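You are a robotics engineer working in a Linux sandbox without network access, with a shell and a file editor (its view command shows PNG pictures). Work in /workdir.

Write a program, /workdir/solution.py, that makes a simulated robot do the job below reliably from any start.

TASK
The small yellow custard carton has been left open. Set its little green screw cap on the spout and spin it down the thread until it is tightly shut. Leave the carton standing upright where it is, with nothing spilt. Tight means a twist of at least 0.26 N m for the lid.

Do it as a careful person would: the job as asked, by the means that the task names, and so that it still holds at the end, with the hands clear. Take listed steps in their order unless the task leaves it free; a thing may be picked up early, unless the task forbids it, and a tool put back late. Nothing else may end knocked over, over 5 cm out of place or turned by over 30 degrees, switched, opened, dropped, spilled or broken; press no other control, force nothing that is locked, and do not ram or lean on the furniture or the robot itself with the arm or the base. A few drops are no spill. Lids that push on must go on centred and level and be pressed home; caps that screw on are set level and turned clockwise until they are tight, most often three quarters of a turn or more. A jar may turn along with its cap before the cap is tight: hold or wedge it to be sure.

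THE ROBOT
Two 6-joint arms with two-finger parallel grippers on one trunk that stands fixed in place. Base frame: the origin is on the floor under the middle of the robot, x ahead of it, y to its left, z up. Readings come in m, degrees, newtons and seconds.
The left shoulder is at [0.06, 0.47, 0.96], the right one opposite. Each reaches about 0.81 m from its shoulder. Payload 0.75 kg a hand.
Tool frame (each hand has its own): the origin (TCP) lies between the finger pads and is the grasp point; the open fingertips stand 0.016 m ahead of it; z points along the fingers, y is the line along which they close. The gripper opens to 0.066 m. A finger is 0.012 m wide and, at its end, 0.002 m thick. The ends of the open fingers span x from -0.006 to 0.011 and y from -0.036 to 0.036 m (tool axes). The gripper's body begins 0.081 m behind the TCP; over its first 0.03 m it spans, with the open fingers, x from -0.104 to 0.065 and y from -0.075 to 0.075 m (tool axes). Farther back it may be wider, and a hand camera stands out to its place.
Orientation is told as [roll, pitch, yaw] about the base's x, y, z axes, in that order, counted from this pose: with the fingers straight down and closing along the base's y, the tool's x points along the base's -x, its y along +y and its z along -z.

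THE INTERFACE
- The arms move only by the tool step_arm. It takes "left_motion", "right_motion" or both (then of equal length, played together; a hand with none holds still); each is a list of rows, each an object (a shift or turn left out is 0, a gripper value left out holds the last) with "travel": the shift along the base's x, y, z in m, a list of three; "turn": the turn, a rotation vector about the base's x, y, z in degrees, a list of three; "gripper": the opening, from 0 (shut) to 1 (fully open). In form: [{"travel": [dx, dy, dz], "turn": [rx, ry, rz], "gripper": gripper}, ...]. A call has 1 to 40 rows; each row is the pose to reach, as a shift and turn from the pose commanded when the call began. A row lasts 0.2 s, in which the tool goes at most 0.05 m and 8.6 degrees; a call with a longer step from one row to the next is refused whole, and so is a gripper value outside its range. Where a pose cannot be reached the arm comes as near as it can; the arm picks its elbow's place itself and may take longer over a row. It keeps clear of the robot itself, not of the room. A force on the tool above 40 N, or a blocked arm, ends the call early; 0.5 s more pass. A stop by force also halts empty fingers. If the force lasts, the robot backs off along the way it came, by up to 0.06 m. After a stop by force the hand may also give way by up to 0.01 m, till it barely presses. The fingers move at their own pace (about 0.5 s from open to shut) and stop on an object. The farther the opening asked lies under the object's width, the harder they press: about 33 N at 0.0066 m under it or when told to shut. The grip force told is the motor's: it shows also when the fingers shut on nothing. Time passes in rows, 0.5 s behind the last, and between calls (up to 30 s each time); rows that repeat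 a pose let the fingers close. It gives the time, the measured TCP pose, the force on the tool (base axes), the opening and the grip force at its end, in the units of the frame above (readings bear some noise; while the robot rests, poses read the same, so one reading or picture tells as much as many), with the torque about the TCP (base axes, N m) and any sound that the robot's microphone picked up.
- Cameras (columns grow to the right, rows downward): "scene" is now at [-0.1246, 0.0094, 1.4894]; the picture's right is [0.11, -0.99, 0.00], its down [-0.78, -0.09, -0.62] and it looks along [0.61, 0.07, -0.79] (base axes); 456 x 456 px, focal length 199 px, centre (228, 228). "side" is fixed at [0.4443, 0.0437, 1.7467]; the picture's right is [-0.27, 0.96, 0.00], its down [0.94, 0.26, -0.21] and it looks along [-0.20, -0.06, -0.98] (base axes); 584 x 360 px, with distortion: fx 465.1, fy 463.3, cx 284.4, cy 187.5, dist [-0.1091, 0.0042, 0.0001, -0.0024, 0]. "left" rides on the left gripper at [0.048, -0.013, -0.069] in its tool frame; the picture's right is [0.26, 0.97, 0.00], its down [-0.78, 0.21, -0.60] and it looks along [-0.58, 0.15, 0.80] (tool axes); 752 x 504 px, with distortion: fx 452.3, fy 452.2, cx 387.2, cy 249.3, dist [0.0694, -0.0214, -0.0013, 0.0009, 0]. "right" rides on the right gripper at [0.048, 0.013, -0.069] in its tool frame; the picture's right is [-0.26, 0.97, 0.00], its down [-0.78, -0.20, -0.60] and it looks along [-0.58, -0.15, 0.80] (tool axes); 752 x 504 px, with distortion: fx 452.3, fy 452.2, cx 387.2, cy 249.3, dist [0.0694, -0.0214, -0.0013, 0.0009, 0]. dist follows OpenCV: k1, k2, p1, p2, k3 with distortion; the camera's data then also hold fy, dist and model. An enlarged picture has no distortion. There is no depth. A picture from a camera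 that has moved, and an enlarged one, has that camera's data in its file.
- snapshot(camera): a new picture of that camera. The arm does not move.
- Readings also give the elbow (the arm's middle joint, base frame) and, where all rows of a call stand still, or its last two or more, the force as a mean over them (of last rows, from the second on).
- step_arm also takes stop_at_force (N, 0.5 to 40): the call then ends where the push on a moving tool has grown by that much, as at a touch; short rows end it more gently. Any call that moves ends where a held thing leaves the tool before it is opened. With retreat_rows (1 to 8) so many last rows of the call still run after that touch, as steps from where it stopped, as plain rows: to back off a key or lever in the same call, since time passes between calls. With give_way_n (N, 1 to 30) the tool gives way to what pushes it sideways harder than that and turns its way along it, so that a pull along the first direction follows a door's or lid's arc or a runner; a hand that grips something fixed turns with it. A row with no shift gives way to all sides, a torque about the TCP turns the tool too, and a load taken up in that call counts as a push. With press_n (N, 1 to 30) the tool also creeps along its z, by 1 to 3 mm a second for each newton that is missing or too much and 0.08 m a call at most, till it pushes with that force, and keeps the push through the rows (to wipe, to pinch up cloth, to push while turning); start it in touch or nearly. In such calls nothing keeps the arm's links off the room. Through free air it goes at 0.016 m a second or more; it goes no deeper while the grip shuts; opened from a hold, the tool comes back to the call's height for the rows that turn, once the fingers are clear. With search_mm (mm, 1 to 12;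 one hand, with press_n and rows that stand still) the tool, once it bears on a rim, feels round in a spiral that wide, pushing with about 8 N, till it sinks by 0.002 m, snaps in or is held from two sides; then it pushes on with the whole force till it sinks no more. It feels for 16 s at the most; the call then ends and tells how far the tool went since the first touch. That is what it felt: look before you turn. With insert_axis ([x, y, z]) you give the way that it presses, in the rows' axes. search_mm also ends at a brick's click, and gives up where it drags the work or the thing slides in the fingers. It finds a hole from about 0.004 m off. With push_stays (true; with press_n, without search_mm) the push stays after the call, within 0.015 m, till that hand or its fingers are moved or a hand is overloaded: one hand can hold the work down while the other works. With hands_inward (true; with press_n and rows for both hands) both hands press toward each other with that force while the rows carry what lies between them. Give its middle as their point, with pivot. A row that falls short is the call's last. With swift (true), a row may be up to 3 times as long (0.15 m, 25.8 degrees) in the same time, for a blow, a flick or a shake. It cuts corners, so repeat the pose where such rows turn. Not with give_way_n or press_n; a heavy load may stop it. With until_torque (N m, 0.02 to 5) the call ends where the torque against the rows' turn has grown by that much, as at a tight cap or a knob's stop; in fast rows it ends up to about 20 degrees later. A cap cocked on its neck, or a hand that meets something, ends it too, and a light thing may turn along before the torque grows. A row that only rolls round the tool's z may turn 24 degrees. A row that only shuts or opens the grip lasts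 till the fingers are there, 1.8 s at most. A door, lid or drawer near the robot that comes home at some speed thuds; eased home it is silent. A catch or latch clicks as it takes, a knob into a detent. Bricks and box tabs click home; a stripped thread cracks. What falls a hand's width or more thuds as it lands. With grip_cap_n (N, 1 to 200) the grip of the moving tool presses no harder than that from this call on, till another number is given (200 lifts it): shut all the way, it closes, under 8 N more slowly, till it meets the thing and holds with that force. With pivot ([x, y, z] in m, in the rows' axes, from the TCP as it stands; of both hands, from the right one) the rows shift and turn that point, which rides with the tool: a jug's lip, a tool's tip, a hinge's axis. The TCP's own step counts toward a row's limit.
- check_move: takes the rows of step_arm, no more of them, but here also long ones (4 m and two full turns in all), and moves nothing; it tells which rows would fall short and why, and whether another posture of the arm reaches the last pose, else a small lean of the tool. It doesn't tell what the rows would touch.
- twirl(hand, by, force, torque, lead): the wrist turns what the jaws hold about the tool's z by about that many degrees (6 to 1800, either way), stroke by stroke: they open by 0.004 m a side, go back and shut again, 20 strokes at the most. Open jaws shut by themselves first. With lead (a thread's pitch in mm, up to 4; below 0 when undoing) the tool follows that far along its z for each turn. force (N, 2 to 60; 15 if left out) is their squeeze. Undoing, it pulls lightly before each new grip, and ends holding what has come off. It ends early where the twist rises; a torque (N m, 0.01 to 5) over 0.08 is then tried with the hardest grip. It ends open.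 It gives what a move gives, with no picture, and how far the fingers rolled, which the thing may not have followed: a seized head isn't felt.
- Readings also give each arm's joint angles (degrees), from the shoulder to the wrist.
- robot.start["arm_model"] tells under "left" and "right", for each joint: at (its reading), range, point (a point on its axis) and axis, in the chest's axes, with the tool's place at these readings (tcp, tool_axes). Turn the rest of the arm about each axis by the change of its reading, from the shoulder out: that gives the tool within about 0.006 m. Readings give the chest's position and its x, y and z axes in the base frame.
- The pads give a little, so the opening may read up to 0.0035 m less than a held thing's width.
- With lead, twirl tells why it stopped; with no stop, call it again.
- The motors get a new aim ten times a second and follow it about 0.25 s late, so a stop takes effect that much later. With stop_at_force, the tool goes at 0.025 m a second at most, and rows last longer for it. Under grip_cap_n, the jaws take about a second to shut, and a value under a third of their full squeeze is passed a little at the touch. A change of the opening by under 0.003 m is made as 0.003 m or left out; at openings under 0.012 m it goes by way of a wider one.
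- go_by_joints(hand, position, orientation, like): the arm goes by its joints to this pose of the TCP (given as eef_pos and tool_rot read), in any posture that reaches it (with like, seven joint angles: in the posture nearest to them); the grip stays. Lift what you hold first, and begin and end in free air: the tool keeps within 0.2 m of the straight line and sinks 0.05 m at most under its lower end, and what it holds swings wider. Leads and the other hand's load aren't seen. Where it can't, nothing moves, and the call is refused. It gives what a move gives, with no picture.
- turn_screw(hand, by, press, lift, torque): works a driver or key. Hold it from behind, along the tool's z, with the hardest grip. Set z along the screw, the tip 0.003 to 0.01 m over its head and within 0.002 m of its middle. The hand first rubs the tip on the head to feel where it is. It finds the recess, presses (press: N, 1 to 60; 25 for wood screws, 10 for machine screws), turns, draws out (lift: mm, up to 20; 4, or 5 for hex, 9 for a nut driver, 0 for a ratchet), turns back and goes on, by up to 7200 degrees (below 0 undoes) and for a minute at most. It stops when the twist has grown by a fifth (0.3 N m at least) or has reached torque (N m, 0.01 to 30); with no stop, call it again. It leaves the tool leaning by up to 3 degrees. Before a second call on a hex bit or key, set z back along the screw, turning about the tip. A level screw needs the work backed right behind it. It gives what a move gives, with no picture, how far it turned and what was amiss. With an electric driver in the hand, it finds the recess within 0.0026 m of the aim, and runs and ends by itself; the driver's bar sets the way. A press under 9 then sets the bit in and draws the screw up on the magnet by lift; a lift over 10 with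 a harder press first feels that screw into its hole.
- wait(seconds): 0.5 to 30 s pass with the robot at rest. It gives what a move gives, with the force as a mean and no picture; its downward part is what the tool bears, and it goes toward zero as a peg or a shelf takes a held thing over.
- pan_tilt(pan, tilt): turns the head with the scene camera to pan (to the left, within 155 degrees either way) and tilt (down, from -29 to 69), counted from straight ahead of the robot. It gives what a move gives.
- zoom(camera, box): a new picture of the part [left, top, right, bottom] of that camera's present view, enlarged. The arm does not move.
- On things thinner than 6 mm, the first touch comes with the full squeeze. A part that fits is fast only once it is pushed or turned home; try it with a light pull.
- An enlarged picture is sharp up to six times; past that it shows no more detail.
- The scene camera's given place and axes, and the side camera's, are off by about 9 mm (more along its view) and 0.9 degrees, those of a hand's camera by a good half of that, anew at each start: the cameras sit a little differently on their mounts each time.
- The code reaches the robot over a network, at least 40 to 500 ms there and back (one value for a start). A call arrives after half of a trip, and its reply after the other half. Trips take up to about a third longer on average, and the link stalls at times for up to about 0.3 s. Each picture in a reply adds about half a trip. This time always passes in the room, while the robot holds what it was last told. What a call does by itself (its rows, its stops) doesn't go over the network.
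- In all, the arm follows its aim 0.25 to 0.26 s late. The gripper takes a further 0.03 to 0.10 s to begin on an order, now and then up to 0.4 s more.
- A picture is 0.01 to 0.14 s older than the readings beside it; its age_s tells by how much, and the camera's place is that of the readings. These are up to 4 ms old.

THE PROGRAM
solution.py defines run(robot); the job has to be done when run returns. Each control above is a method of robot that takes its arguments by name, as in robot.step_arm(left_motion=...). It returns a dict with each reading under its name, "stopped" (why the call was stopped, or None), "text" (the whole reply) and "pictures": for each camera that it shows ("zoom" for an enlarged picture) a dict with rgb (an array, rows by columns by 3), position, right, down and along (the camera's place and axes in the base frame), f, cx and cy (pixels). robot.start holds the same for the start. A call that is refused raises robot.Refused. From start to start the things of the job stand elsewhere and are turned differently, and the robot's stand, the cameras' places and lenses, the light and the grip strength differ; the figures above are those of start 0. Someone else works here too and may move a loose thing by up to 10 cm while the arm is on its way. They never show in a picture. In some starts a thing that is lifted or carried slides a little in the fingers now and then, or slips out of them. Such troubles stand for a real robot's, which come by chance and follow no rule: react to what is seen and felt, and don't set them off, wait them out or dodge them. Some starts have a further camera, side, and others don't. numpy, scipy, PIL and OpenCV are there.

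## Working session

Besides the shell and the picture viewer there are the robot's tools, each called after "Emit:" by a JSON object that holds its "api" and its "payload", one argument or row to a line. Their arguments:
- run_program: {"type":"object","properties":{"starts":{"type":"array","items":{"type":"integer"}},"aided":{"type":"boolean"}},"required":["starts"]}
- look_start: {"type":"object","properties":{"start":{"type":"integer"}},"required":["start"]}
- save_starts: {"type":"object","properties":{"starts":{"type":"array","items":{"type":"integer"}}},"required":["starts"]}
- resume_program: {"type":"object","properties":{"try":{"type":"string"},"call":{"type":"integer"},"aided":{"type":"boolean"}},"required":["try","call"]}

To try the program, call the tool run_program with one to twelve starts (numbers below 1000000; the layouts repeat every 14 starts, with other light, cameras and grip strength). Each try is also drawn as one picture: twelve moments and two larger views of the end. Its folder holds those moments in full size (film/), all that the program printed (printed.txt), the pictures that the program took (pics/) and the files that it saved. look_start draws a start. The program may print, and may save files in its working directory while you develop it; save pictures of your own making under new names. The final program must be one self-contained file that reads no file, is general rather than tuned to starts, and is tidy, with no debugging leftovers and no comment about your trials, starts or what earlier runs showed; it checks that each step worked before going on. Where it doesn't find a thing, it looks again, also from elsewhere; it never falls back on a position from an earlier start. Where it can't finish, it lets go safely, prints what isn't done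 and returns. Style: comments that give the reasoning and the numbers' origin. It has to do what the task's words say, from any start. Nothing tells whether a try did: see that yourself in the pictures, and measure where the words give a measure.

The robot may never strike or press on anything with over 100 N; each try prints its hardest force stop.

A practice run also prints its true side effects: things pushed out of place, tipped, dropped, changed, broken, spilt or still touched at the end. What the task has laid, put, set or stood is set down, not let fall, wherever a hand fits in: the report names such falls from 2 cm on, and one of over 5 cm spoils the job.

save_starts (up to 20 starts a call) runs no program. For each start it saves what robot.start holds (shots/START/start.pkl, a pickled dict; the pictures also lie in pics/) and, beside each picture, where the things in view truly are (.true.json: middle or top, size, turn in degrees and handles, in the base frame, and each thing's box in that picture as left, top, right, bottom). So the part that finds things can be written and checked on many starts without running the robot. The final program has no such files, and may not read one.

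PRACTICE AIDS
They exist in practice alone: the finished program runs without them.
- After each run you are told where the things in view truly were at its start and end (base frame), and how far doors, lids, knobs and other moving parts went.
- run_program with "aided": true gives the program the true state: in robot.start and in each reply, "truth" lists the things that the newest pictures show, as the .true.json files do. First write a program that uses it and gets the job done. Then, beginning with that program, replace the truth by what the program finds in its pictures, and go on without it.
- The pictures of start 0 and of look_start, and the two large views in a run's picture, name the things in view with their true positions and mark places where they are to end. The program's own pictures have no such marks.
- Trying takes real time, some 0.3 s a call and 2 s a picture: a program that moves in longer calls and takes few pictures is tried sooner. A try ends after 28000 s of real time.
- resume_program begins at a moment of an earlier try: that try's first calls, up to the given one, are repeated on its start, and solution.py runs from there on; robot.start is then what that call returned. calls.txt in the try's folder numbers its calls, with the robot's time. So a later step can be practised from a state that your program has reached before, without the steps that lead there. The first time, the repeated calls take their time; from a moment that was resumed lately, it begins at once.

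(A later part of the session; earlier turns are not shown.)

```bash
cd /workdir; ls -la; ls src runs; wc -l *.py src/*.py
```

```text
total 13972
drwxr-xr-x  9 agent agent    4096 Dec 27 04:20 .
drwxr-xr-x 22 root  root     4096 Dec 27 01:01 ..
drwxr-xr-x  2 agent agent    4096 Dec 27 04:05 __pycache__
-rw-r--r--  1 agent agent    1375 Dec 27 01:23 an1.py
-rw-r--r--  1 agent agent     706 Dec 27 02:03 an10.py
-rw-r--r--  1 agent agent     860 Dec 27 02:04 an11.py
-rw-r--r--  1 agent agent    2632 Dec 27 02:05 an12.py
-rw-r--r--  1 agent agent    2944 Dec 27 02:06 an13.py
-rw-r--r--  1 agent agent     648 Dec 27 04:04 an14.py
-rw-r--r--  1 agent agent     846 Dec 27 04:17 an15.py
-rw-r--r--  1 agent agent    1395 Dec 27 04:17 an16.py
-rw-r--r--  1 agent agent    1648 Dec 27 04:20 an17.py
-rw-r--r--  1 agent agent    1642 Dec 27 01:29 an2.py
-rw-r--r--  1 agent agent    1086 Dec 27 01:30 an3.py
-rw-r--r--  1 agent agent    1535 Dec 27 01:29 an4.py
-rw-r--r--  1 agent agent     655 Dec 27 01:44 an5.py
-rw-r--r--  1 agent agent    1222 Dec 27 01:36 an6.py
-rw-r--r--  1 agent agent    1575 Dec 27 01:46 an7.py
-rw-r--r--  1 agent agent     759 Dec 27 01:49 an8.py
-rw-r--r--  1 agent agent    1265 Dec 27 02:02 an9.py
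-rw-r--r--  1 agent agent    4104 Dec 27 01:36 lib.py
drwxr-xr-x  2 agent agent    4096 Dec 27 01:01 pics
-rw-r--r--  1 agent agent    5979 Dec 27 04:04 proto.py
drwxr-xr-x 18 agent agent    4096 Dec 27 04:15 runs
-rw-r--r--  1 agent agent     774 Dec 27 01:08 sheet.py
drwxr-xr-x 22 agent agent    4096 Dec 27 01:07 shots
-rw-r--r--  1 agent agent    1803 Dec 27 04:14 solution.py
drwxr-xr-x  2 agent agent    4096 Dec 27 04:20 src
drwxr-xr-x  3 agent agent    4096 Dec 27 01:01 start0
-rw-r--r--  1 agent agent 3535653 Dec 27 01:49 state.pkl
-rw-r--r--  1 agent agent 3535676 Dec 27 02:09 state10.pkl
-rw-r--r--  1 agent agent 3535653 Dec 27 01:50 state7.pkl
-rw-r--r--  1 agent agent 3535676 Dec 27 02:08 state9.pkl
drwxr-xr-x  2 agent agent    4096 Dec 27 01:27 v
-rw-r--r--  1 agent agent    9456 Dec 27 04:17 vis.py
-rw-r--r--  1 agent agent    7347 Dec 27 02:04 vis_old.py
runs:
002_start0
003_start0
003_start4
004_start3
005_start3
006_start3
007_start3
008_start3
009_start7
010_start7
011_start7
012_start7
013_start7
014_start1
014_start10
014_start13

src:
1_see.py
   23 an1.py
   16 an10.py
   17 an11.py
   46 an12.py
   48 an13.py
    9 an14.py
   12 an15.py
   20 an16.py
   19 an17.py
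   30 an2.py
   20 an3.py
   30 an4.py
   12 an5.py
   21 an6.py
   29 an7.py
   19 an8.py
   22 an9.py
   89 lib.py
   92 proto.py
   14 sheet.py
   26 solution.py
  145 vis.py
  113 vis_old.py
  398 src/1_see.py
 1270 total
```

```bash
cd /workdir; cat src/1_see.py
```

```text
"""Screw the green cap onto the open custard carton.

The head camera finds carton and cap. One hand sets the cap on the spout under its own
camera and screws it down in strokes, while the other holds the carton against the twist.
The spout lies beyond the reach of an upright tool, so the turning hand leans, and each
stroke is an arc of the whole hand about the spout.

Lengths are in metres and angles in degrees, unless a name says otherwise.
"""
from collections import namedtuple

import cv2
import numpy as np
from scipy.ndimage import map_coordinates
from scipy.optimize import least_squares
from scipy.spatial.transform import Rotation


class Trouble(Exception):
    """A step did not work out."""


# ---------------------------------------------------------------- geometry

UP = np.array([0.0, 0.0, 1.0])
FINGERS_DOWN = np.diag([-1.0, 1.0, -1.0])  # the tool's axes when it reads [0, 0, 0]
norm = np.linalg.norm


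def unit(v):
    return np.asarray(v, float) / norm(v)


def level(heading):
    """The level direction with this heading."""
    return np.array([np.cos(np.radians(heading)), np.sin(np.radians(heading)), 0.0])


def heading_of(v):
    return np.degrees(np.arctan2(v[1], v[0]))


def wrap(angle, period=360):
    return (angle + period / 2) % period - period / 2


def turn(vector):
    return cv2.Rodrigues(np.radians(vector))[0]


def turn_vector(R):
    return Rotation.from_matrix(R).as_rotvec(degrees=True)


def angle_between(a, b):
    return np.degrees(np.arctan2(norm(np.cross(a, b)), a @ b))


def swing(a, b):
    """The shortest turn that takes direction a to direction b."""
    axis = np.cross(a, b)
    return turn(axis / max(norm(axis), 1e-12) * angle_between(a, b))


def upright(axis=UP, yaw=0.0):
    """The axes (columns) of a thing that stands along axis and is turned by yaw."""
    return swing(UP, axis) @ turn(yaw * UP)


def orient(heading, lean, axis=UP):
    """Tool axes with the fingers leaning from straight down toward heading.

    They close level, and the camera hangs on the low side, from where it sees under the cap.
    """
    return upright(axis, heading) @ turn([0.0, -lean, 0.0]) @ FINGERS_DOWN


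# ---------------------------------------------------------------- shapes
# All sizes were measured in enlarged hand-camera pictures. An outline is a list of marks on
# the edges that an eye (given in the thing's own axes) sees: point, tangent, kind of edge.
# The tangents run anticlockwise round the dark, green or yellow side of their edge.

DARK, GREEN, YELLOW, SHARP = range(4)
# Mixes of red, green and blue that rise from such a side to whatever lies behind it.
MIXES = np.array([[0.33, 0.33, 0.33], [1, -0.5, 0], [0.5, -1, 1]], np.float32)

# Height and radius along the cap's wall and rounded shoulder, from its lower rim.
CAP_PROFILE = np.array([(0.0, 0.01354), (0.00799, 0.01338), (0.00922, 0.01323),
                        (0.01021, 0.01279), (0.01079, 0.01216), (0.01089, 0.01174)])
CAP_RADIUS, CAP_HEIGHT = CAP_PROFILE[0, 1], CAP_PROFILE[-1, 0]
# Spout and carton are told from the middle of the spout's rim.
BORE, RIM, NECK_FOOT, NECK_HEIGHT = 0.00958, 0.0110, 0.01069, 0.01004
FLANGE, FLANGE_THICKNESS = 0.01629, 0.00106
CARTON_HEIGHT = 0.133
CARTON_HALF = np.array([0.0355, 0.022, 0.061])
CARTON_MIDDLE = (CARTON_HALF[2] - CARTON_HEIGHT) * UP
# How far the cap's rim lies under the spout's: set on the thread, and screwed down.
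SEATED, DOWN = 0.0046, 0.0074
PITCH = 0.004
# The fingertips' edge is 10 mm long; this is its middle, in tool axes.
TIP = np.array([0.003, 0.0, 0.016])

CIRCLE = np.array([level(a) for a in range(0, 360, 6)])
AROUND = np.cross(UP, CIRCLE)


def marks(points, tangents, kind):
    return np.c_[points, np.broadcast_to(tangents, np.shape(points)), np.full(len(points), kind)]


def in_sight(eye, outline, radius, low, high):
    """The marks that a cylinder about the z axis does not hide."""
    points = outline[:, :3]
    rays = (eye - points) / norm(eye - points, axis=1)[:, None]
    way = points[:, None] + np.linspace(0.001, 0.05, 50)[:, None] * rays[:, None]
    inside = (norm(way[..., :2], axis=2) < radius) & (way[..., 2] > low) & (way[..., 2] < high)
    return outline[~inside.any(1)]


def flanks(eye, radius, low, high, kind):
    """The two straight edges of a cylinder about the z axis."""
    half = np.degrees(np.arccos(min(1.0, radius / norm(eye[:2]))))
    heights = np.outer(np.linspace(low, high, 6), UP)
    return np.concatenate([marks(radius * level(heading_of(eye) + side * half) + heights,
                                 side * UP, kind) for side in (1, -1)])


def cap_outline(eye):
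    """The lower rim on the near side, and on the far side where the sight grazes the shoulder."""
    wall = CAP_PROFILE[:, 1, None] * CIRCLE[:, None] + np.outer(CAP_PROFILE[:, 0], UP)
    outward = ((eye - wall) * CIRCLE[:, None]).sum(2)
    grazed = np.arctan2(eye[2] - wall[..., 2], -outward).argmin(1)
    points = wall[np.arange(len(wall)), np.where(outward[:, 0] > 0, 0, grazed)]
    return np.r_[marks(points, AROUND, GREEN), flanks(eye, 0.01346, 0.0015, 0.008, GREEN)]


def spout_outline(eye):
    def ring(radius, height, kind=SHARP):
        return marks(radius * CIRCLE + height * UP, AROUND, kind)

    near = CIRCLE @ level(heading_of(eye))
    return np.r_[ring(BORE, 0, DARK), ring(RIM, 0), ring(NECK_FOOT, -NECK_HEIGHT)[near > 0.25],
                 in_sight(eye, ring(FLANGE, -NECK_HEIGHT), RIM + 0.001, -NECK_HEIGHT, 0.001),
                 ring(FLANGE, -NECK_HEIGHT - FLANGE_THICKNESS)[near > 0.6],
                 flanks(eye, (RIM + NECK_FOOT) / 2, 0.001 - NECK_HEIGHT, -0.001, SHARP)]


def capped_outline(depth):
    """The cap, and what shows of the spout when the cap sits that deep on it."""
    def outline(eye):
        spout = spout_outline(eye - depth * UP)
        spout[:, 2] += depth
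        below = in_sight(eye, spout[spout[:, 2] < 0], CAP_RADIUS + 0.0003, 0, CAP_HEIGHT)
        return np.r_[cap_outline(eye), below]
    return outline


def carton_outline(eye):
    faces = [side * axis for axis in np.eye(3) for side in (1, -1)]
    seen = [(eye - CARTON_MIDDLE - face * CARTON_HALF) @ face > 0 for face in faces]
    edges = []
    for face in np.array(faces)[seen]:
        for neighbour, both in zip(faces, seen):
            along = np.cross(face, neighbour)
            if along.any() and not (both and along.sum() < 0):
                steps = np.linspace(-0.92, 0.92, int(abs(along @ CARTON_HALF) / 0.0025))
                points = CARTON_MIDDLE + (face + neighbour + np.outer(steps, along)) * CARTON_HALF
                edges.append(marks(points, along, SHARP if both else YELLOW))
    return np.concatenate(edges)


def carton_top_outline(eye):
    outline = carton_outline(eye)
    return outline[outline[:, 2] > CARTON_MIDDLE[2] + CARTON_HALF[2] - 1e-6]


def finger_outline(gap):
    """The last 16 mm of both fingers, which flare from the tips' edge, in tool axes."""
    near, far = TIP + [0.005, gap / 2, 0], TIP + [-0.005, gap / 2, 0]
    outer = near + [0, 0.00145, 0]
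    lines = ((far + [-0.0053, 0.0013, -0.016], far), (far, near),
             (outer, outer + [0.0033, 0.0067, -0.016]))
    steps = np.linspace(0.15, 0.85, 10)
    outline = np.concatenate([marks((a + np.outer(steps, b - a)) * [1, side, 1],
                                    -side * unit(b - a) * [1, side, 1], DARK)
                              for side in (1, -1) for a, b in lines])
    return lambda eye: outline


# ---------------------------------------------------------------- seeing

Fit = namedtuple('Fit', 'quality place axes')  # quality: the share of marks that meet an edge


def slopes(image, blur):
    return np.gradient(cv2.GaussianBlur(image, (0, 0), blur), axis=(1, 0))


def edge_response(kind, gx, gy, nx, ny):
    """How well the edge (gx, gy) in a picture agrees with a mark whose normal is (nx, ny)."""
    if kind == SHARP:  # no side is known, so such edges are kept at twice their angle
        nx, ny = nx * nx - ny * ny, 2 * nx * ny
    return gx * nx + gy * ny - (0.6 if kind == SHARP else 1.0) * np.abs(gx * ny - gy * nx)


class View:
    """A picture without distortion, its camera, and the fitting of outlines to its edges."""

    def __init__(self, picture, shift=0.0):
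        self.f, self.centre = float(picture['f']), np.array([picture['cx'], picture['cy']], float)
        self.eye = np.array(picture['position'], float) + shift
        self.axes = np.array([picture['right'], picture['down'], picture['along']], float)
        rgb = np.asarray(picture['rgb'])
        self.size = np.array(rgb.shape[1::-1])
        if picture.get('dist') is not None:
            lens, plain = (np.array([[self.f, 0, self.centre[0]], [0, fy, self.centre[1]], [0, 0, 1]])
                           for fy in (picture.get('fy', self.f), self.f))
            maps = cv2.initUndistortRectifyMap(lens, np.array(picture['dist'], float), None, plain,
                                               rgb.shape[1::-1], cv2.CV_32FC1)
            rgb = cv2.remap(rgb, *maps, cv2.INTER_LINEAR, borderMode=cv2.BORDER_REPLICATE)
        self.rgb = rgb.astype(np.float32)
        self.hidden = np.zeros(rgb.shape[:2], np.uint8)
        self.shrunk = {}

        gx, gy = slopes(self.rgb, 1.2)
        light = cv2.blur(self.rgb.mean(2), (41, 41)) + 15
        self.edges = [(gx @ mix / light, gy @ mix / light) for mix in MIXES]
        # The glossy carton mirrors the white spout, but softly. A real edge is steeper when
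        # looked at finely than widely; the median slope stands for the camera's grain.
        xx, yy, xy = (gx * gx).sum(2), (gy * gy).sum(2), (gx * gy).sum(2)
        fine = np.sqrt(xx + yy) + 1e-6
        wide = np.sqrt(sum((g * g).sum(2) for g in slopes(self.rgb, 3.5)))
        sharp = np.maximum(fine - 1.2 * wide, 0) / max(np.median(fine), 0.3)
        weight = 0.05 * sharp ** 2 / (sharp ** 2 + 2.25) * (1 + 0.02 * sharp) / fine ** 2
        self.edges.append((weight * (xx - yy), weight * 2 * xy))

    def project(self, points):
        seen = (points - self.eye) @ self.axes.T
        return self.centre + self.f * seen[..., :2] / np.maximum(seen[..., 2:], 1e-3)

    def ray(self, pixel):
        return np.r_[(pixel - self.centre) / self.f, 1] @ self.axes

    def distance(self, point):
        return (point - self.eye) @ self.axes[2]

    def pixels_per_mm(self, point):
        return 1e-3 * self.f / max(self.distance(point), 0.02)

    def at_height(self, pixel, height):
        ray = self.ray(pixel)
        return self.eye + ray * (height - self.eye[2]) / min(ray[2], -1e-3)

    def hide(self, points):
        """Leave out the edges behind the convex thing that has these corners."""
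        hull = cv2.convexHull(np.clip(self.project(points), -9999, 9999).astype(np.int32))
        cv2.fillConvexPoly(self.hidden, hull, 1)
        self.shrunk = {}

    def hide_cap(self, place, axis):
        hull = np.concatenate([(r + 0.0008) * CIRCLE + z * 1.07 * UP for z, r in CAP_PROFILE])
        self.hide(place + hull @ upright(axis).T)

    def lay_out(self, outline, place, axes):
        """An outline's marks, with their pixels and normals in the picture."""
        found = outline((self.eye - place) @ axes)
        pixels = self.project(place + found[:, :3] @ axes.T)
        along = self.project(place + (found[:, :3] + 1e-4 * found[:, 3:6]) @ axes.T) - pixels
        along /= norm(along, axis=1)[:, None] + 1e-9
        return found, pixels, np.c_[-along[:, 1], along[:, 0]]

    def search(self, outline, guess, axes, reach, depth_reach, grain):
        """The best place within reach across, and depth_reach along, the line of sight.

        The picture is shrunk to pixels of about grain (mm); each mark then votes for all the
        shifts that put it on an edge. Votes are capped, so one strong edge cannot win alone.
        """
        distance, scale = max(self.distance(guess), 0.02), self.pixels_per_mm(guess)
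        shrink = min(1.0, 1 / (grain * scale))
        m = int(1e3 * reach * scale * shrink)
        pad = 2 * m + 2
        if (shrink, m) not in self.shrunk:
            self.shrunk[shrink, m] = [[np.pad(cv2.GaussianBlur(cv2.resize(
                g * (1 - self.hidden) / shrink, None, fx=shrink, fy=shrink,
                interpolation=cv2.INTER_AREA), (0, 0), 0.9), pad) for g in pair]
                for pair in self.edges]
        best = Fit(-1.0, guess, axes)
        # Steps of 2 % in distance keep a thing's edges within about a shrunk pixel.
        steps = int(min(depth_reach / distance, 0.3) / 0.02)
        for farther in np.exp(0.02 * np.arange(-steps, steps + 1)):
            place = self.eye + (guess - self.eye) * farther
            found, pixels, normals = self.lay_out(outline, place, axes)
            votes = np.zeros((2 * m + 1, 2 * m + 1), np.float32)
            corners = np.round((pixels + 0.5) * shrink - 0.5).astype(int) + pad - m
            for (x, y), normal, kind in zip(corners, normals.astype(np.float32),
                                            found[:, 6].astype(int)):
                gx, gy = (g[y:y + 2 * m + 1, x:x + 2 * m + 1] for g in self.shrunk[shrink, m][kind])
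                if min(x, y) >= 0 and gx.shape == votes.shape:
                    votes += np.clip(edge_response(kind, gx, gy, *normal), 0, 0.03)
            quality = votes.max() / (0.03 * len(found))
            if quality > best.quality:
                y, x = np.unravel_index(votes.argmax(), votes.shape)
                pixel = self.project(place) + np.array([x - m, y - m]) / shrink
                best = Fit(quality, self.eye + self.ray(pixel) * distance * farther, axes)
        return best

    def nearest_edges(self, pixels, normals, kinds, width):
        """For each mark: the best edge within width (pixels), whether there is one, and
        whether the mark is in view at all."""
        offsets = np.arange(-width, width + 0.01, 0.5)
        across = pixels[:, None] + offsets[:, None] * normals[:, None]
        g = np.zeros(across.shape[:2])
        for kind in set(kinds.astype(int)):
            these = kinds == kind
            gx, gy = (map_coordinates(e, across[these].T[::-1], order=1).T for e in self.edges[kind])
            g[these] = edge_response(kind, gx, gy, normals[these, :1], normals[these, 1:])
        inner = g[:, 1:-1]
        peaks = (inner > g[:, :-2]) & (inner >= g[:, 2:]) & (inner > 0.012)
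        i = (peaks * np.minimum(inner, 0.1) * (1 - 0.6 * np.abs(offsets[1:-1]) / width)).argmax(1) + 1
        before, top, after = (g[np.arange(len(g)), i + k] for k in (-1, 0, 1))
        offset = offsets[i] + 0.25 * (before - after) / np.minimum(before - 2 * top + after, -1e-6)
        shown = ((pixels > width + 3) & (pixels < self.size - width - 3)).all(1)
        shown &= map_coordinates(self.hidden, pixels.T[::-1], order=0) == 0
        return pixels + offset[:, None] * normals, peaks.any(1) & shown, shown

    def refine(self, outline, place, axes, slack=5.0, widths=(1.2, 0.8, 0.5, 0.4)):
        """Fit a pose to the edges within ever narrower widths (mm) of the marks.

        slack tells by how many degrees the axes given may be off.
        """
        scale, turned = self.pixels_per_mm(place), np.zeros(3)
        for width in widths:
            found, pixels, normals = self.lay_out(outline, place, axes)
            edges, met, shown = self.nearest_edges(pixels, normals, found[:, 6],
                                                   max(2, round(width * scale)))

            def misses(x):
                points = place + 1e-3 * x[:3] + found[met, :3] @ (turn(x[3:]) @ axes).T
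                miss = ((self.project(points) - edges[met]) * normals[met]).sum(1) / scale
                return np.r_[miss, (turned + x[3:]) * width / 4 / slack]

            best = least_squares(misses, np.zeros(6), loss='cauchy', max_nfev=20,
                                 f_scale=max(width / 5, 0.4 / scale))
            place, axes = place + 1e-3 * best.x[:3], turn(best.x[3:]) @ axes
            turned = turned + best.x[3:]
        close = np.abs(best.fun[:-3]) < max(0.4 * width, 0.6 / scale)
        return Fit(close.sum() / max(shown.sum(), 30), place, axes)

    def locate(self, outline, guess, axis, reach, slack=5.0):
        """The pose of a small round thing within reach of guess."""
        rough = self.search(outline, guess, upright(axis), reach, reach, 0.4)
        return self.refine(outline, rough.place, rough.axes, slack)

    def locate_carton(self, guess, yaws, reach):
        """The carton's pose. Its walls bulge and its corners are round, hence the wide bands."""
        rough = max((self.search(carton_outline, guess, upright(UP, yaw), reach, reach, 1.6)
                     for yaw in yaws), key=quality_of)
        return self.refine(carton_outline, rough.place, rough.axes, 4.0, (5, 3.5, 2.5, 2.5))

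    def locate_capped(self, guess, axis, reach):
        """The cap on the spout, and how deep it sits."""
        cap = self.locate(cap_outline, guess, axis, reach, 2.0)

        def fits(start, depths, widths):
            return [self.refine(capped_outline(d), start.place, start.axes, 3.0, widths)
                    for d in depths]

        depths = np.arange(0.0, DOWN + 0.0012, 0.0005)
        best, depth = max(zip(fits(cap, depths, (0.6, 0.4)), depths), key=lambda x: x[0].quality)
        depths = depth + np.linspace(-0.0004, 0.0004, 9)
        qualities = np.array([fit.quality for fit in fits(best, depths, (0.3,))])
        depth = np.average(depths, weights=np.maximum(qualities - qualities.max() + 0.08, 0))
        return fits(best, [depth], (0.3, 0.3))[0], depth

    def carton_yaw(self, rim, axis):
        """The heading (0 to 180) of the carton's length, from its top's edges round the spout."""
        yaws = np.arange(0, 180, 3)
        votes = np.array([self.search(carton_top_outline, rim, upright(axis, yaw), 0.001, 0, 0.8).quality
                          for yaw in yaws])
        offsets = wrap(yaws - yaws[votes.argmax()], 180)
        weights = np.maximum(votes - 0.7 * votes.max(), 0) * (np.abs(offsets) < 10) + 1e-12
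        return yaws[votes.argmax()] + np.average(offsets, weights=weights)

    def patches(self, kind):
        """Green or yellow patches as (middle pixel, area in pixels), the largest first."""
        r, g, b = np.moveaxis(cv2.GaussianBlur(self.rgb, (0, 0), 0.6), 2, 0)
        if kind == GREEN:
            mask = g - np.maximum(r, b) > 0.12 * (g + 15)
        else:  # unlike wood, yellow holds nearly as much green as red, and hardly any blue
            mask = (g - 0.5 * r - b > 0.04 * (g + 20)) & (r > 0.85 * g) & (g > 40)
        mask = cv2.morphologyEx(mask.astype(np.uint8), cv2.MORPH_CLOSE, np.ones((5, 5), np.uint8))
        _, _, stats, _ = cv2.connectedComponentsWithStats(mask)
        found = [(s[:2] + (s[2:4] - 1) / 2, s[4]) for s in stats[1:] if s[4] >= 6]
        return sorted(found, key=lambda patch: -patch[1])


def quality_of(fit):
    return fit.quality
```

```bash
cd /workdir; cat lib.py; echo ------------; cat proto.py
```

```text
import numpy as np, cv2, pickle, json, time
from scipy.spatial.transform import Rotation as Rot
R0=np.diag([-1.,1,-1])
SH={'left':np.array([0.06,0.47,0.96]),'right':np.array([0.06,-0.47,0.96])}
def pose(r,h):
    return np.array(r[h+'_eef_pos'],float), Rot.from_euler('xyz',r[h+'_tool_rot'],degrees=True).as_matrix()@R0
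def orient(head,tilt):
    return Rot.from_euler('yz',[-tilt,head],degrees=True).as_matrix()@R0
def headtilt(R):
    e=Rot.from_matrix(R@R0).as_euler('xyz',degrees=True); return np.round([e[2],-e[1],e[0]],1)
def rv(R): return Rot.from_matrix(R).as_rotvec(degrees=True)
class Bot:
    def __init__(s,robot):
        s.robot=robot; s.r=robot.start; s.log=[]
    def step(s,h,rows,**k):
        s.r=s.robot.step_arm(**{h+'_motion':rows},**k); return s.r
    def rel(s,h,d=(0,0,0),w=(0,0,0),grip=None,v=0.03,a=6,hold=1,**k):
        d=np.array(d,float);w=np.array(w,float)
        n=int(max(1,np.ceil(np.linalg.norm(d)/v),np.ceil(np.linalg.norm(w)/a)))
        rows=[]
        for i in list(range(1,n+1))+[n]*hold:
            row={'travel':(d*i/n).tolist(),'turn':(w*i/n).tolist()}
            if grip is not None: row['gripper']=grip
            rows.append(row)
        return s.step(h,rows,**k)
    def go(s,h,p,R,**k):
        p0,Rc=pose(s.r,h)
        return s.rel(h,np.array(p)-p0,rv(R@Rc.T),**k)
    def show(s,h,tag=''):
        r=s.r;p,R=pose(r,h)
        print(tag,'t',r['clock'],p,headtilt(R),'F',r[h+'_wrist_force'],'T',r[h+'_wrist_torque'],'gap',r[h+'_finger_gap'],r[h+'_gripper_force'],'stop',r['stopped'])
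def thing(r,name):
    t=r.get('truth')
    if t is None: return None
    if isinstance(t,dict): t=t['things']
    for x in t:
        if x['name']==name: return x
def save(name,pic,r=None):
    d={k:v for k,v in pic.items()}
    if r is not None: d['r']={k:v for k,v in r.items() if k not in('pictures',)}
    pickle.dump(d,open(name+'.pkl','wb'))
class Logged:
    """records every call and reply (without pictures)"""
    def __init__(s,robot):
        s._r=robot; s.start=robot.start; s.Refused=robot.Refused; s._f=open('log.pkl','wb'); s._n=0
        s._put('start',{},robot.start)
    def _put(s,name,k,r):
        d={a:b for a,b in r.items() if a!='pictures'}
        d['pictures']={c:{a:(cv2.imencode('.png',b)[1] if a=='rgb' else b) for a,b in p.items()} for c,p in r.get('pictures',{}).items()}
        pickle.dump((name,k,d),s._f); s._f.flush()
    def __getattr__(s,name):
        f=getattr(s._r,name)
        def g(**k):
            r=f(**k); s._put(name,k,r); return r
        return g
def readlog(d,pics=True):
    f=open(d+'/log.pkl','rb'); out=[]
    while True:
        try: e=pickle.load(f)
        except EOFError: return out
        if pics:
            for p in e[2]['pictures'].values(): p['rgb']=cv2.imdecode(p['rgb'],1)
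        out.append(e)
J6=[0,1,3,4,5,6]
class Kin:
    def __init__(s,start,h):
        m=start['arm_model'][h]; c=np.array(start['chest position'])
        s.at=np.radians(m['at'])[J6]; s.pt=np.array(m['point'])[J6]+c; s.ax=np.array(m['axis'],float)[J6]
        s.ax/=np.linalg.norm(s.ax,axis=1)[:,None]
        s.p=np.array(m['tcp'])+c; s.R=Rot.from_matrix(np.array(m['tool_axes']).T).as_matrix()
    def fk(s,q):
        R=np.eye(3);t=np.zeros(3);A=[];P=[]
        for a,p,d in zip(s.ax,s.pt,q-s.at):
            A.append(R@a);P.append(R@p+t)
            M=cv2.Rodrigues(a*d)[0]; t=t+R@(p-M@p); R=R@M
        p=R@s.p+t; A=np.array(A)
        return p,R@s.R,np.vstack([np.cross(A,p-np.array(P)).T,A.T])
    def ik(s,p,R,q):
        q=q.copy()
        for i in range(50):
            a,B,J=s.fk(q); e=np.r_[p-a,Rot.from_matrix(R@B.T).as_rotvec()]
            if np.abs(e).max()<1e-6: break
            dq=np.linalg.solve(J.T@J+1e-6*np.eye(6),J.T@e); q+=dq*min(1,0.3/np.abs(dq).max())
        return q
def joints(r,h): return np.radians(r[h+'_joint angles'])[J6]
def efforts(K,r,h,q):
    """motor torque beyond gravity, signed like the joint's motion"""
    p,R,J=K.fk(q); F=np.array(r[h+'_wrist_force']);T=np.array(r[h+'_wrist_torque'])
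    return -np.r_[(J[:3].T@F+J[3:].T@np.cross(-0.2*R[:,2],F))[:3],(J[3:].T@T)[3:]]
------------
from lib import *
from vis import *
np.set_printoptions(precision=1,suppress=True,linewidth=190)
def turn(v): return Rot.from_rotvec(v,degrees=True).as_matrix()
def between(a,b):
    c=np.cross(a,b); return Rot.from_rotvec(c/max(np.linalg.norm(c),1e-9)*np.arctan2(np.linalg.norm(c),a@b)).as_matrix()
GIVE=np.radians([0.25,0.45,0.25,1.4,0.7,0])
FRIC=np.array([[0.43,1.8,1.5,0.09,0.37,0],[-0.43,-3.3,-2.0,-0.09,-0.37,0]])
class Arm:
    def __init__(s,robot,h,model=None):
        s.robot,s.h=robot,h; s.K=Kin(model or robot.start,h); s.take(robot.start); s.off=np.zeros(3); s.dead=0.06; s.free=True
    def take(s,r,aim=None):
        s.r=r; s.p,s.R=pose(r,s.h); s.q=s.K.ik(s.p,s.R,joints(r,s.h)); s.gap=r[s.h+'_finger_gap']; s.tau=efforts(s.K,r,s.h,s.q)
        c=s.q+s.tau*GIVE
        s.aim=c if aim is None else aim+0.4*(c-aim)
    def follow(s,path,grip=None,hold=1,force=None,**k):
        q=s.q; e=e0=s.aim-q; p0,Ra,_=s.K.fk(s.aim); rows=[]; ref=q.copy(); fr=np.zeros(6)
        for i,(p,R) in enumerate(path):
            q=s.K.ik(p,R,q); d=q-ref; mv=np.abs(d)>np.radians(s.dead)
            fr=np.where(mv,np.where(d>0,FRIC[0],FRIC[1]),fr)
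            e=(fr+(0 if force is None else s.K.fk(q)[2][:3].T@force))*GIVE
            if force is None and s.free: e=np.where(fr>0,np.maximum(e,e0),np.where(fr<0,np.minimum(e,e0),e))
            ref=np.where(mv,q,ref)
            a,B,_=s.K.fk(ref+e); row={'travel':(a-p0).tolist(),'turn':rv(B@Ra.T).tolist()}
            if grip is not None: row['gripper']=grip
            rows.append(row)
        small=np.abs(ref-s.q).max()<0.1
        r=s.robot.step_arm(**{s.h+'_motion':rows+rows[-1:]*hold},**k); s.take(r,ref+e if small and not r['stopped'] and 'press_n' not in k else None)
        return r
    def go(s,p,R=None,v=0.02,a=4.5,**k):
        R=s.R if R is None else R; w=rv(R@s.R.T); d=p-s.p
        n=min(34,int(max(1,np.ceil(np.linalg.norm(d)/v),np.ceil(np.linalg.norm(w)/a))))
        s.follow([(s.p+d*i/n,turn(w*i/n)@s.R) for i in range(1,n+1)],**k); s.err=(s.p-p)*1e3
    def exact(s,p,R=None,tol=0.8,ztol=1.2,**k):
        R=s.R if R is None else R; out=''
        for i in range(6):
            s.go(p,R,**k); out+=str(s.err)
            if np.linalg.norm(s.err[:2])<tol and abs(s.err[2])<ztol: break
        print('   err',out,rv(s.R@R.T))
    def raw(s,rows,**k):
        r=s.robot.step_arm(**{s.h+'_motion':rows},**k); s.take(r); return r
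    def grip(s,g,**k): return s.follow([(s.p,s.R)],grip=g,hold=4,**k)
    def look(s,box=None):
        box=box or ([215,0,615,268] if s.h=='left' else [200,0,600,268])
        r=s.robot.zoom(camera=s.h,box=box); s.last=r; v=View(r['pictures']['zoom']); v.o=v.o-s.R@s.off; return v
    def calib(s):
        v=View(s.robot.snapshot(camera=s.h)['pictures'][s.h]); o=lambda e:finger_outline(s.gap)
        sc,p=coarse(v,o,s.p,s.R.T,0.016,0.21); p,F,q,_=refine(v,o,p,s.R.T,lean=0.01); s.off=(p-s.p)@s.R; print('calib',s.off*1e3,sc,q)
    def show(s,tag):
        r=s.r;h=s.h
        print(tag,'t',r['clock'],s.p*1e3,headtilt(s.R),'F',r[h+'_wrist_force'],'tau',s.tau,'roll %.2f'%s.tau[5],'gap',s.gap,r[h+'_gripper_force'],'stop',r['stopped'],[l for l in r['text'].split('\n') if not l.startswith(('left','right','chest','head','clock'))])
    def tr(s,r=None):
        r=r or s.r
        return ' '.join('%s %s yaw %d tilt %d'%(x['name'][:3],np.round(np.array(x['centre'])*1e3).astype(int),x['yaw'],x['tilt']) if x else '-' for x in (thing(r,'lid'),thing(r,'custard carton')))
    def truth(s): print('      truth',s.tr(s.last))
    def brief(s,tag): print(tag,s.p*1e3,headtilt(s.R),s.tau[:5],'%.2f'%s.tau[5],s.gap,s.tr(),s.r['stopped'] or '')
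def grasp_pose(base,n,head,tilt,clear=0.002):
    B=between(UP,n); R=B@orient(head,tilt); fw=B@[np.cos(np.radians(head)),np.sin(np.radians(head)),0]
    return base-0.0045*fw+clear*n-R@[0.008,0,0.016],R
def radial(h,c): return np.degrees(np.arctan2(*(c-SH[h])[[1,0]]))
held=lambda e:cap_outline(e,sides=False)
def pick(A,c,head,tilt):
    n=UP; p,R=grasp_pose(c,n,head,tilt)
    A.go(np.r_[(p-R[:,2]*0.08)[:2],1.06],R); A.go(p-R[:,2]*0.03+[0,0,.015],R,grip=0.75); A.calib()
    for back in (0.012,0.0):
        c,n,q,sc=locate(A.look(),cap_outline,c,n); print('cap',c*1e3,np.degrees(n[:2]),q)
        p,R=grasp_pose(c,n,head,tilt); A.exact(p+n*back,R,v=0.008,tol=1.5 if back else 1,ztol=3 if back else 1)
    A.grip(0); A.show('shut')
    c,n,q,sc=locate(A.look(),held,c,n); print('cap',c*1e3,np.degrees(n[:2]),q,'in tool',(c-A.p)@A.R*1e3,n@A.R*57.3); A.truth()
    hc,hn=(c-A.p)@A.R,n@A.R
    A.go(A.p+[0,0,.02]); A.go(np.r_[(A.p-A.R[:,2]*0.1)[:2],1.07]); A.show('up')
    return hc,hn
def both(A,sp,sn,hc,hn,reach=0.006):
    v=A.look(); c,n,q2,_=locate(v,held if A.gap<.03 else cap_outline,A.p+A.R@hc,A.R@hn,0.006,0.06)
    hide_cap(v,c,n); hide_fingers(v,A.p,A.R,A.gap)
    if reach: sp,sn,q,sc=locate(v,spout_outline,sp,sn,reach,reach*8)
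    else:
        q,sp,F=max(((q,p,F) for p,F,q,_ in (refine(v,spout_outline,c+dz*sn,frame(sn),lean=1,widths=(0.8,0.4,0.3)) for dz in np.arange(-0.001,0.009,0.0005))),key=lambda x:x[0]); sn=F[2]
    d=c-sp; print('   sp',sp*1e3,np.degrees(sn[:2]),'%.2f'%q,'cap-sp',(d-sn*(d@sn))[:2]*1e3,'%.2f'%(d@sn*1e3),np.degrees(n-sn)[:2],'%.2f'%q2,A.tr(A.last))
    return sp,sn,c,n
def place(A,sp,hc,hn,head,tilt):
    R=orient(head,tilt); A.go(sp+[0,0,0.04]-R@hc,R); A.exact(sp+[0,0,0.018]-R@hc,R,tol=2,ztol=3)
    sp,sn,c,n=both(A,sp,UP,hc,hn,0.02)
    for i in range(8):
        hc,hn=(c-A.p)@A.R,n@A.R; R=between(n,sn)@A.R; A.go(sp+(0.008 if i==0 else 0.004)*sn-R@hc,R,v=0.005)
        sp,sn,c,n=both(A,sp,sn,hc,hn); d=c-sp
        if i and np.linalg.norm(d-sn*(d@sn))<0.0005 and d@sn<0.006: break
    return sp,sn,hc,hn

def capped(A,c,n,reach=0.015,tag=''):
    v=A.look(); hide_fingers(v,A.p,A.R,A.gap,0.0004); c,n,d,q=locate_capped(v,c,n,A.gap>0.03,reach)
    print('  ',tag,'capped',c*1e3,np.degrees(n[:2]),'depth %.2f q %.2f'%(d*1e3,q),'in tool',(c-A.p)@A.R*1e3,(n@A.R*57.3)[:2]); return c,n,d
```

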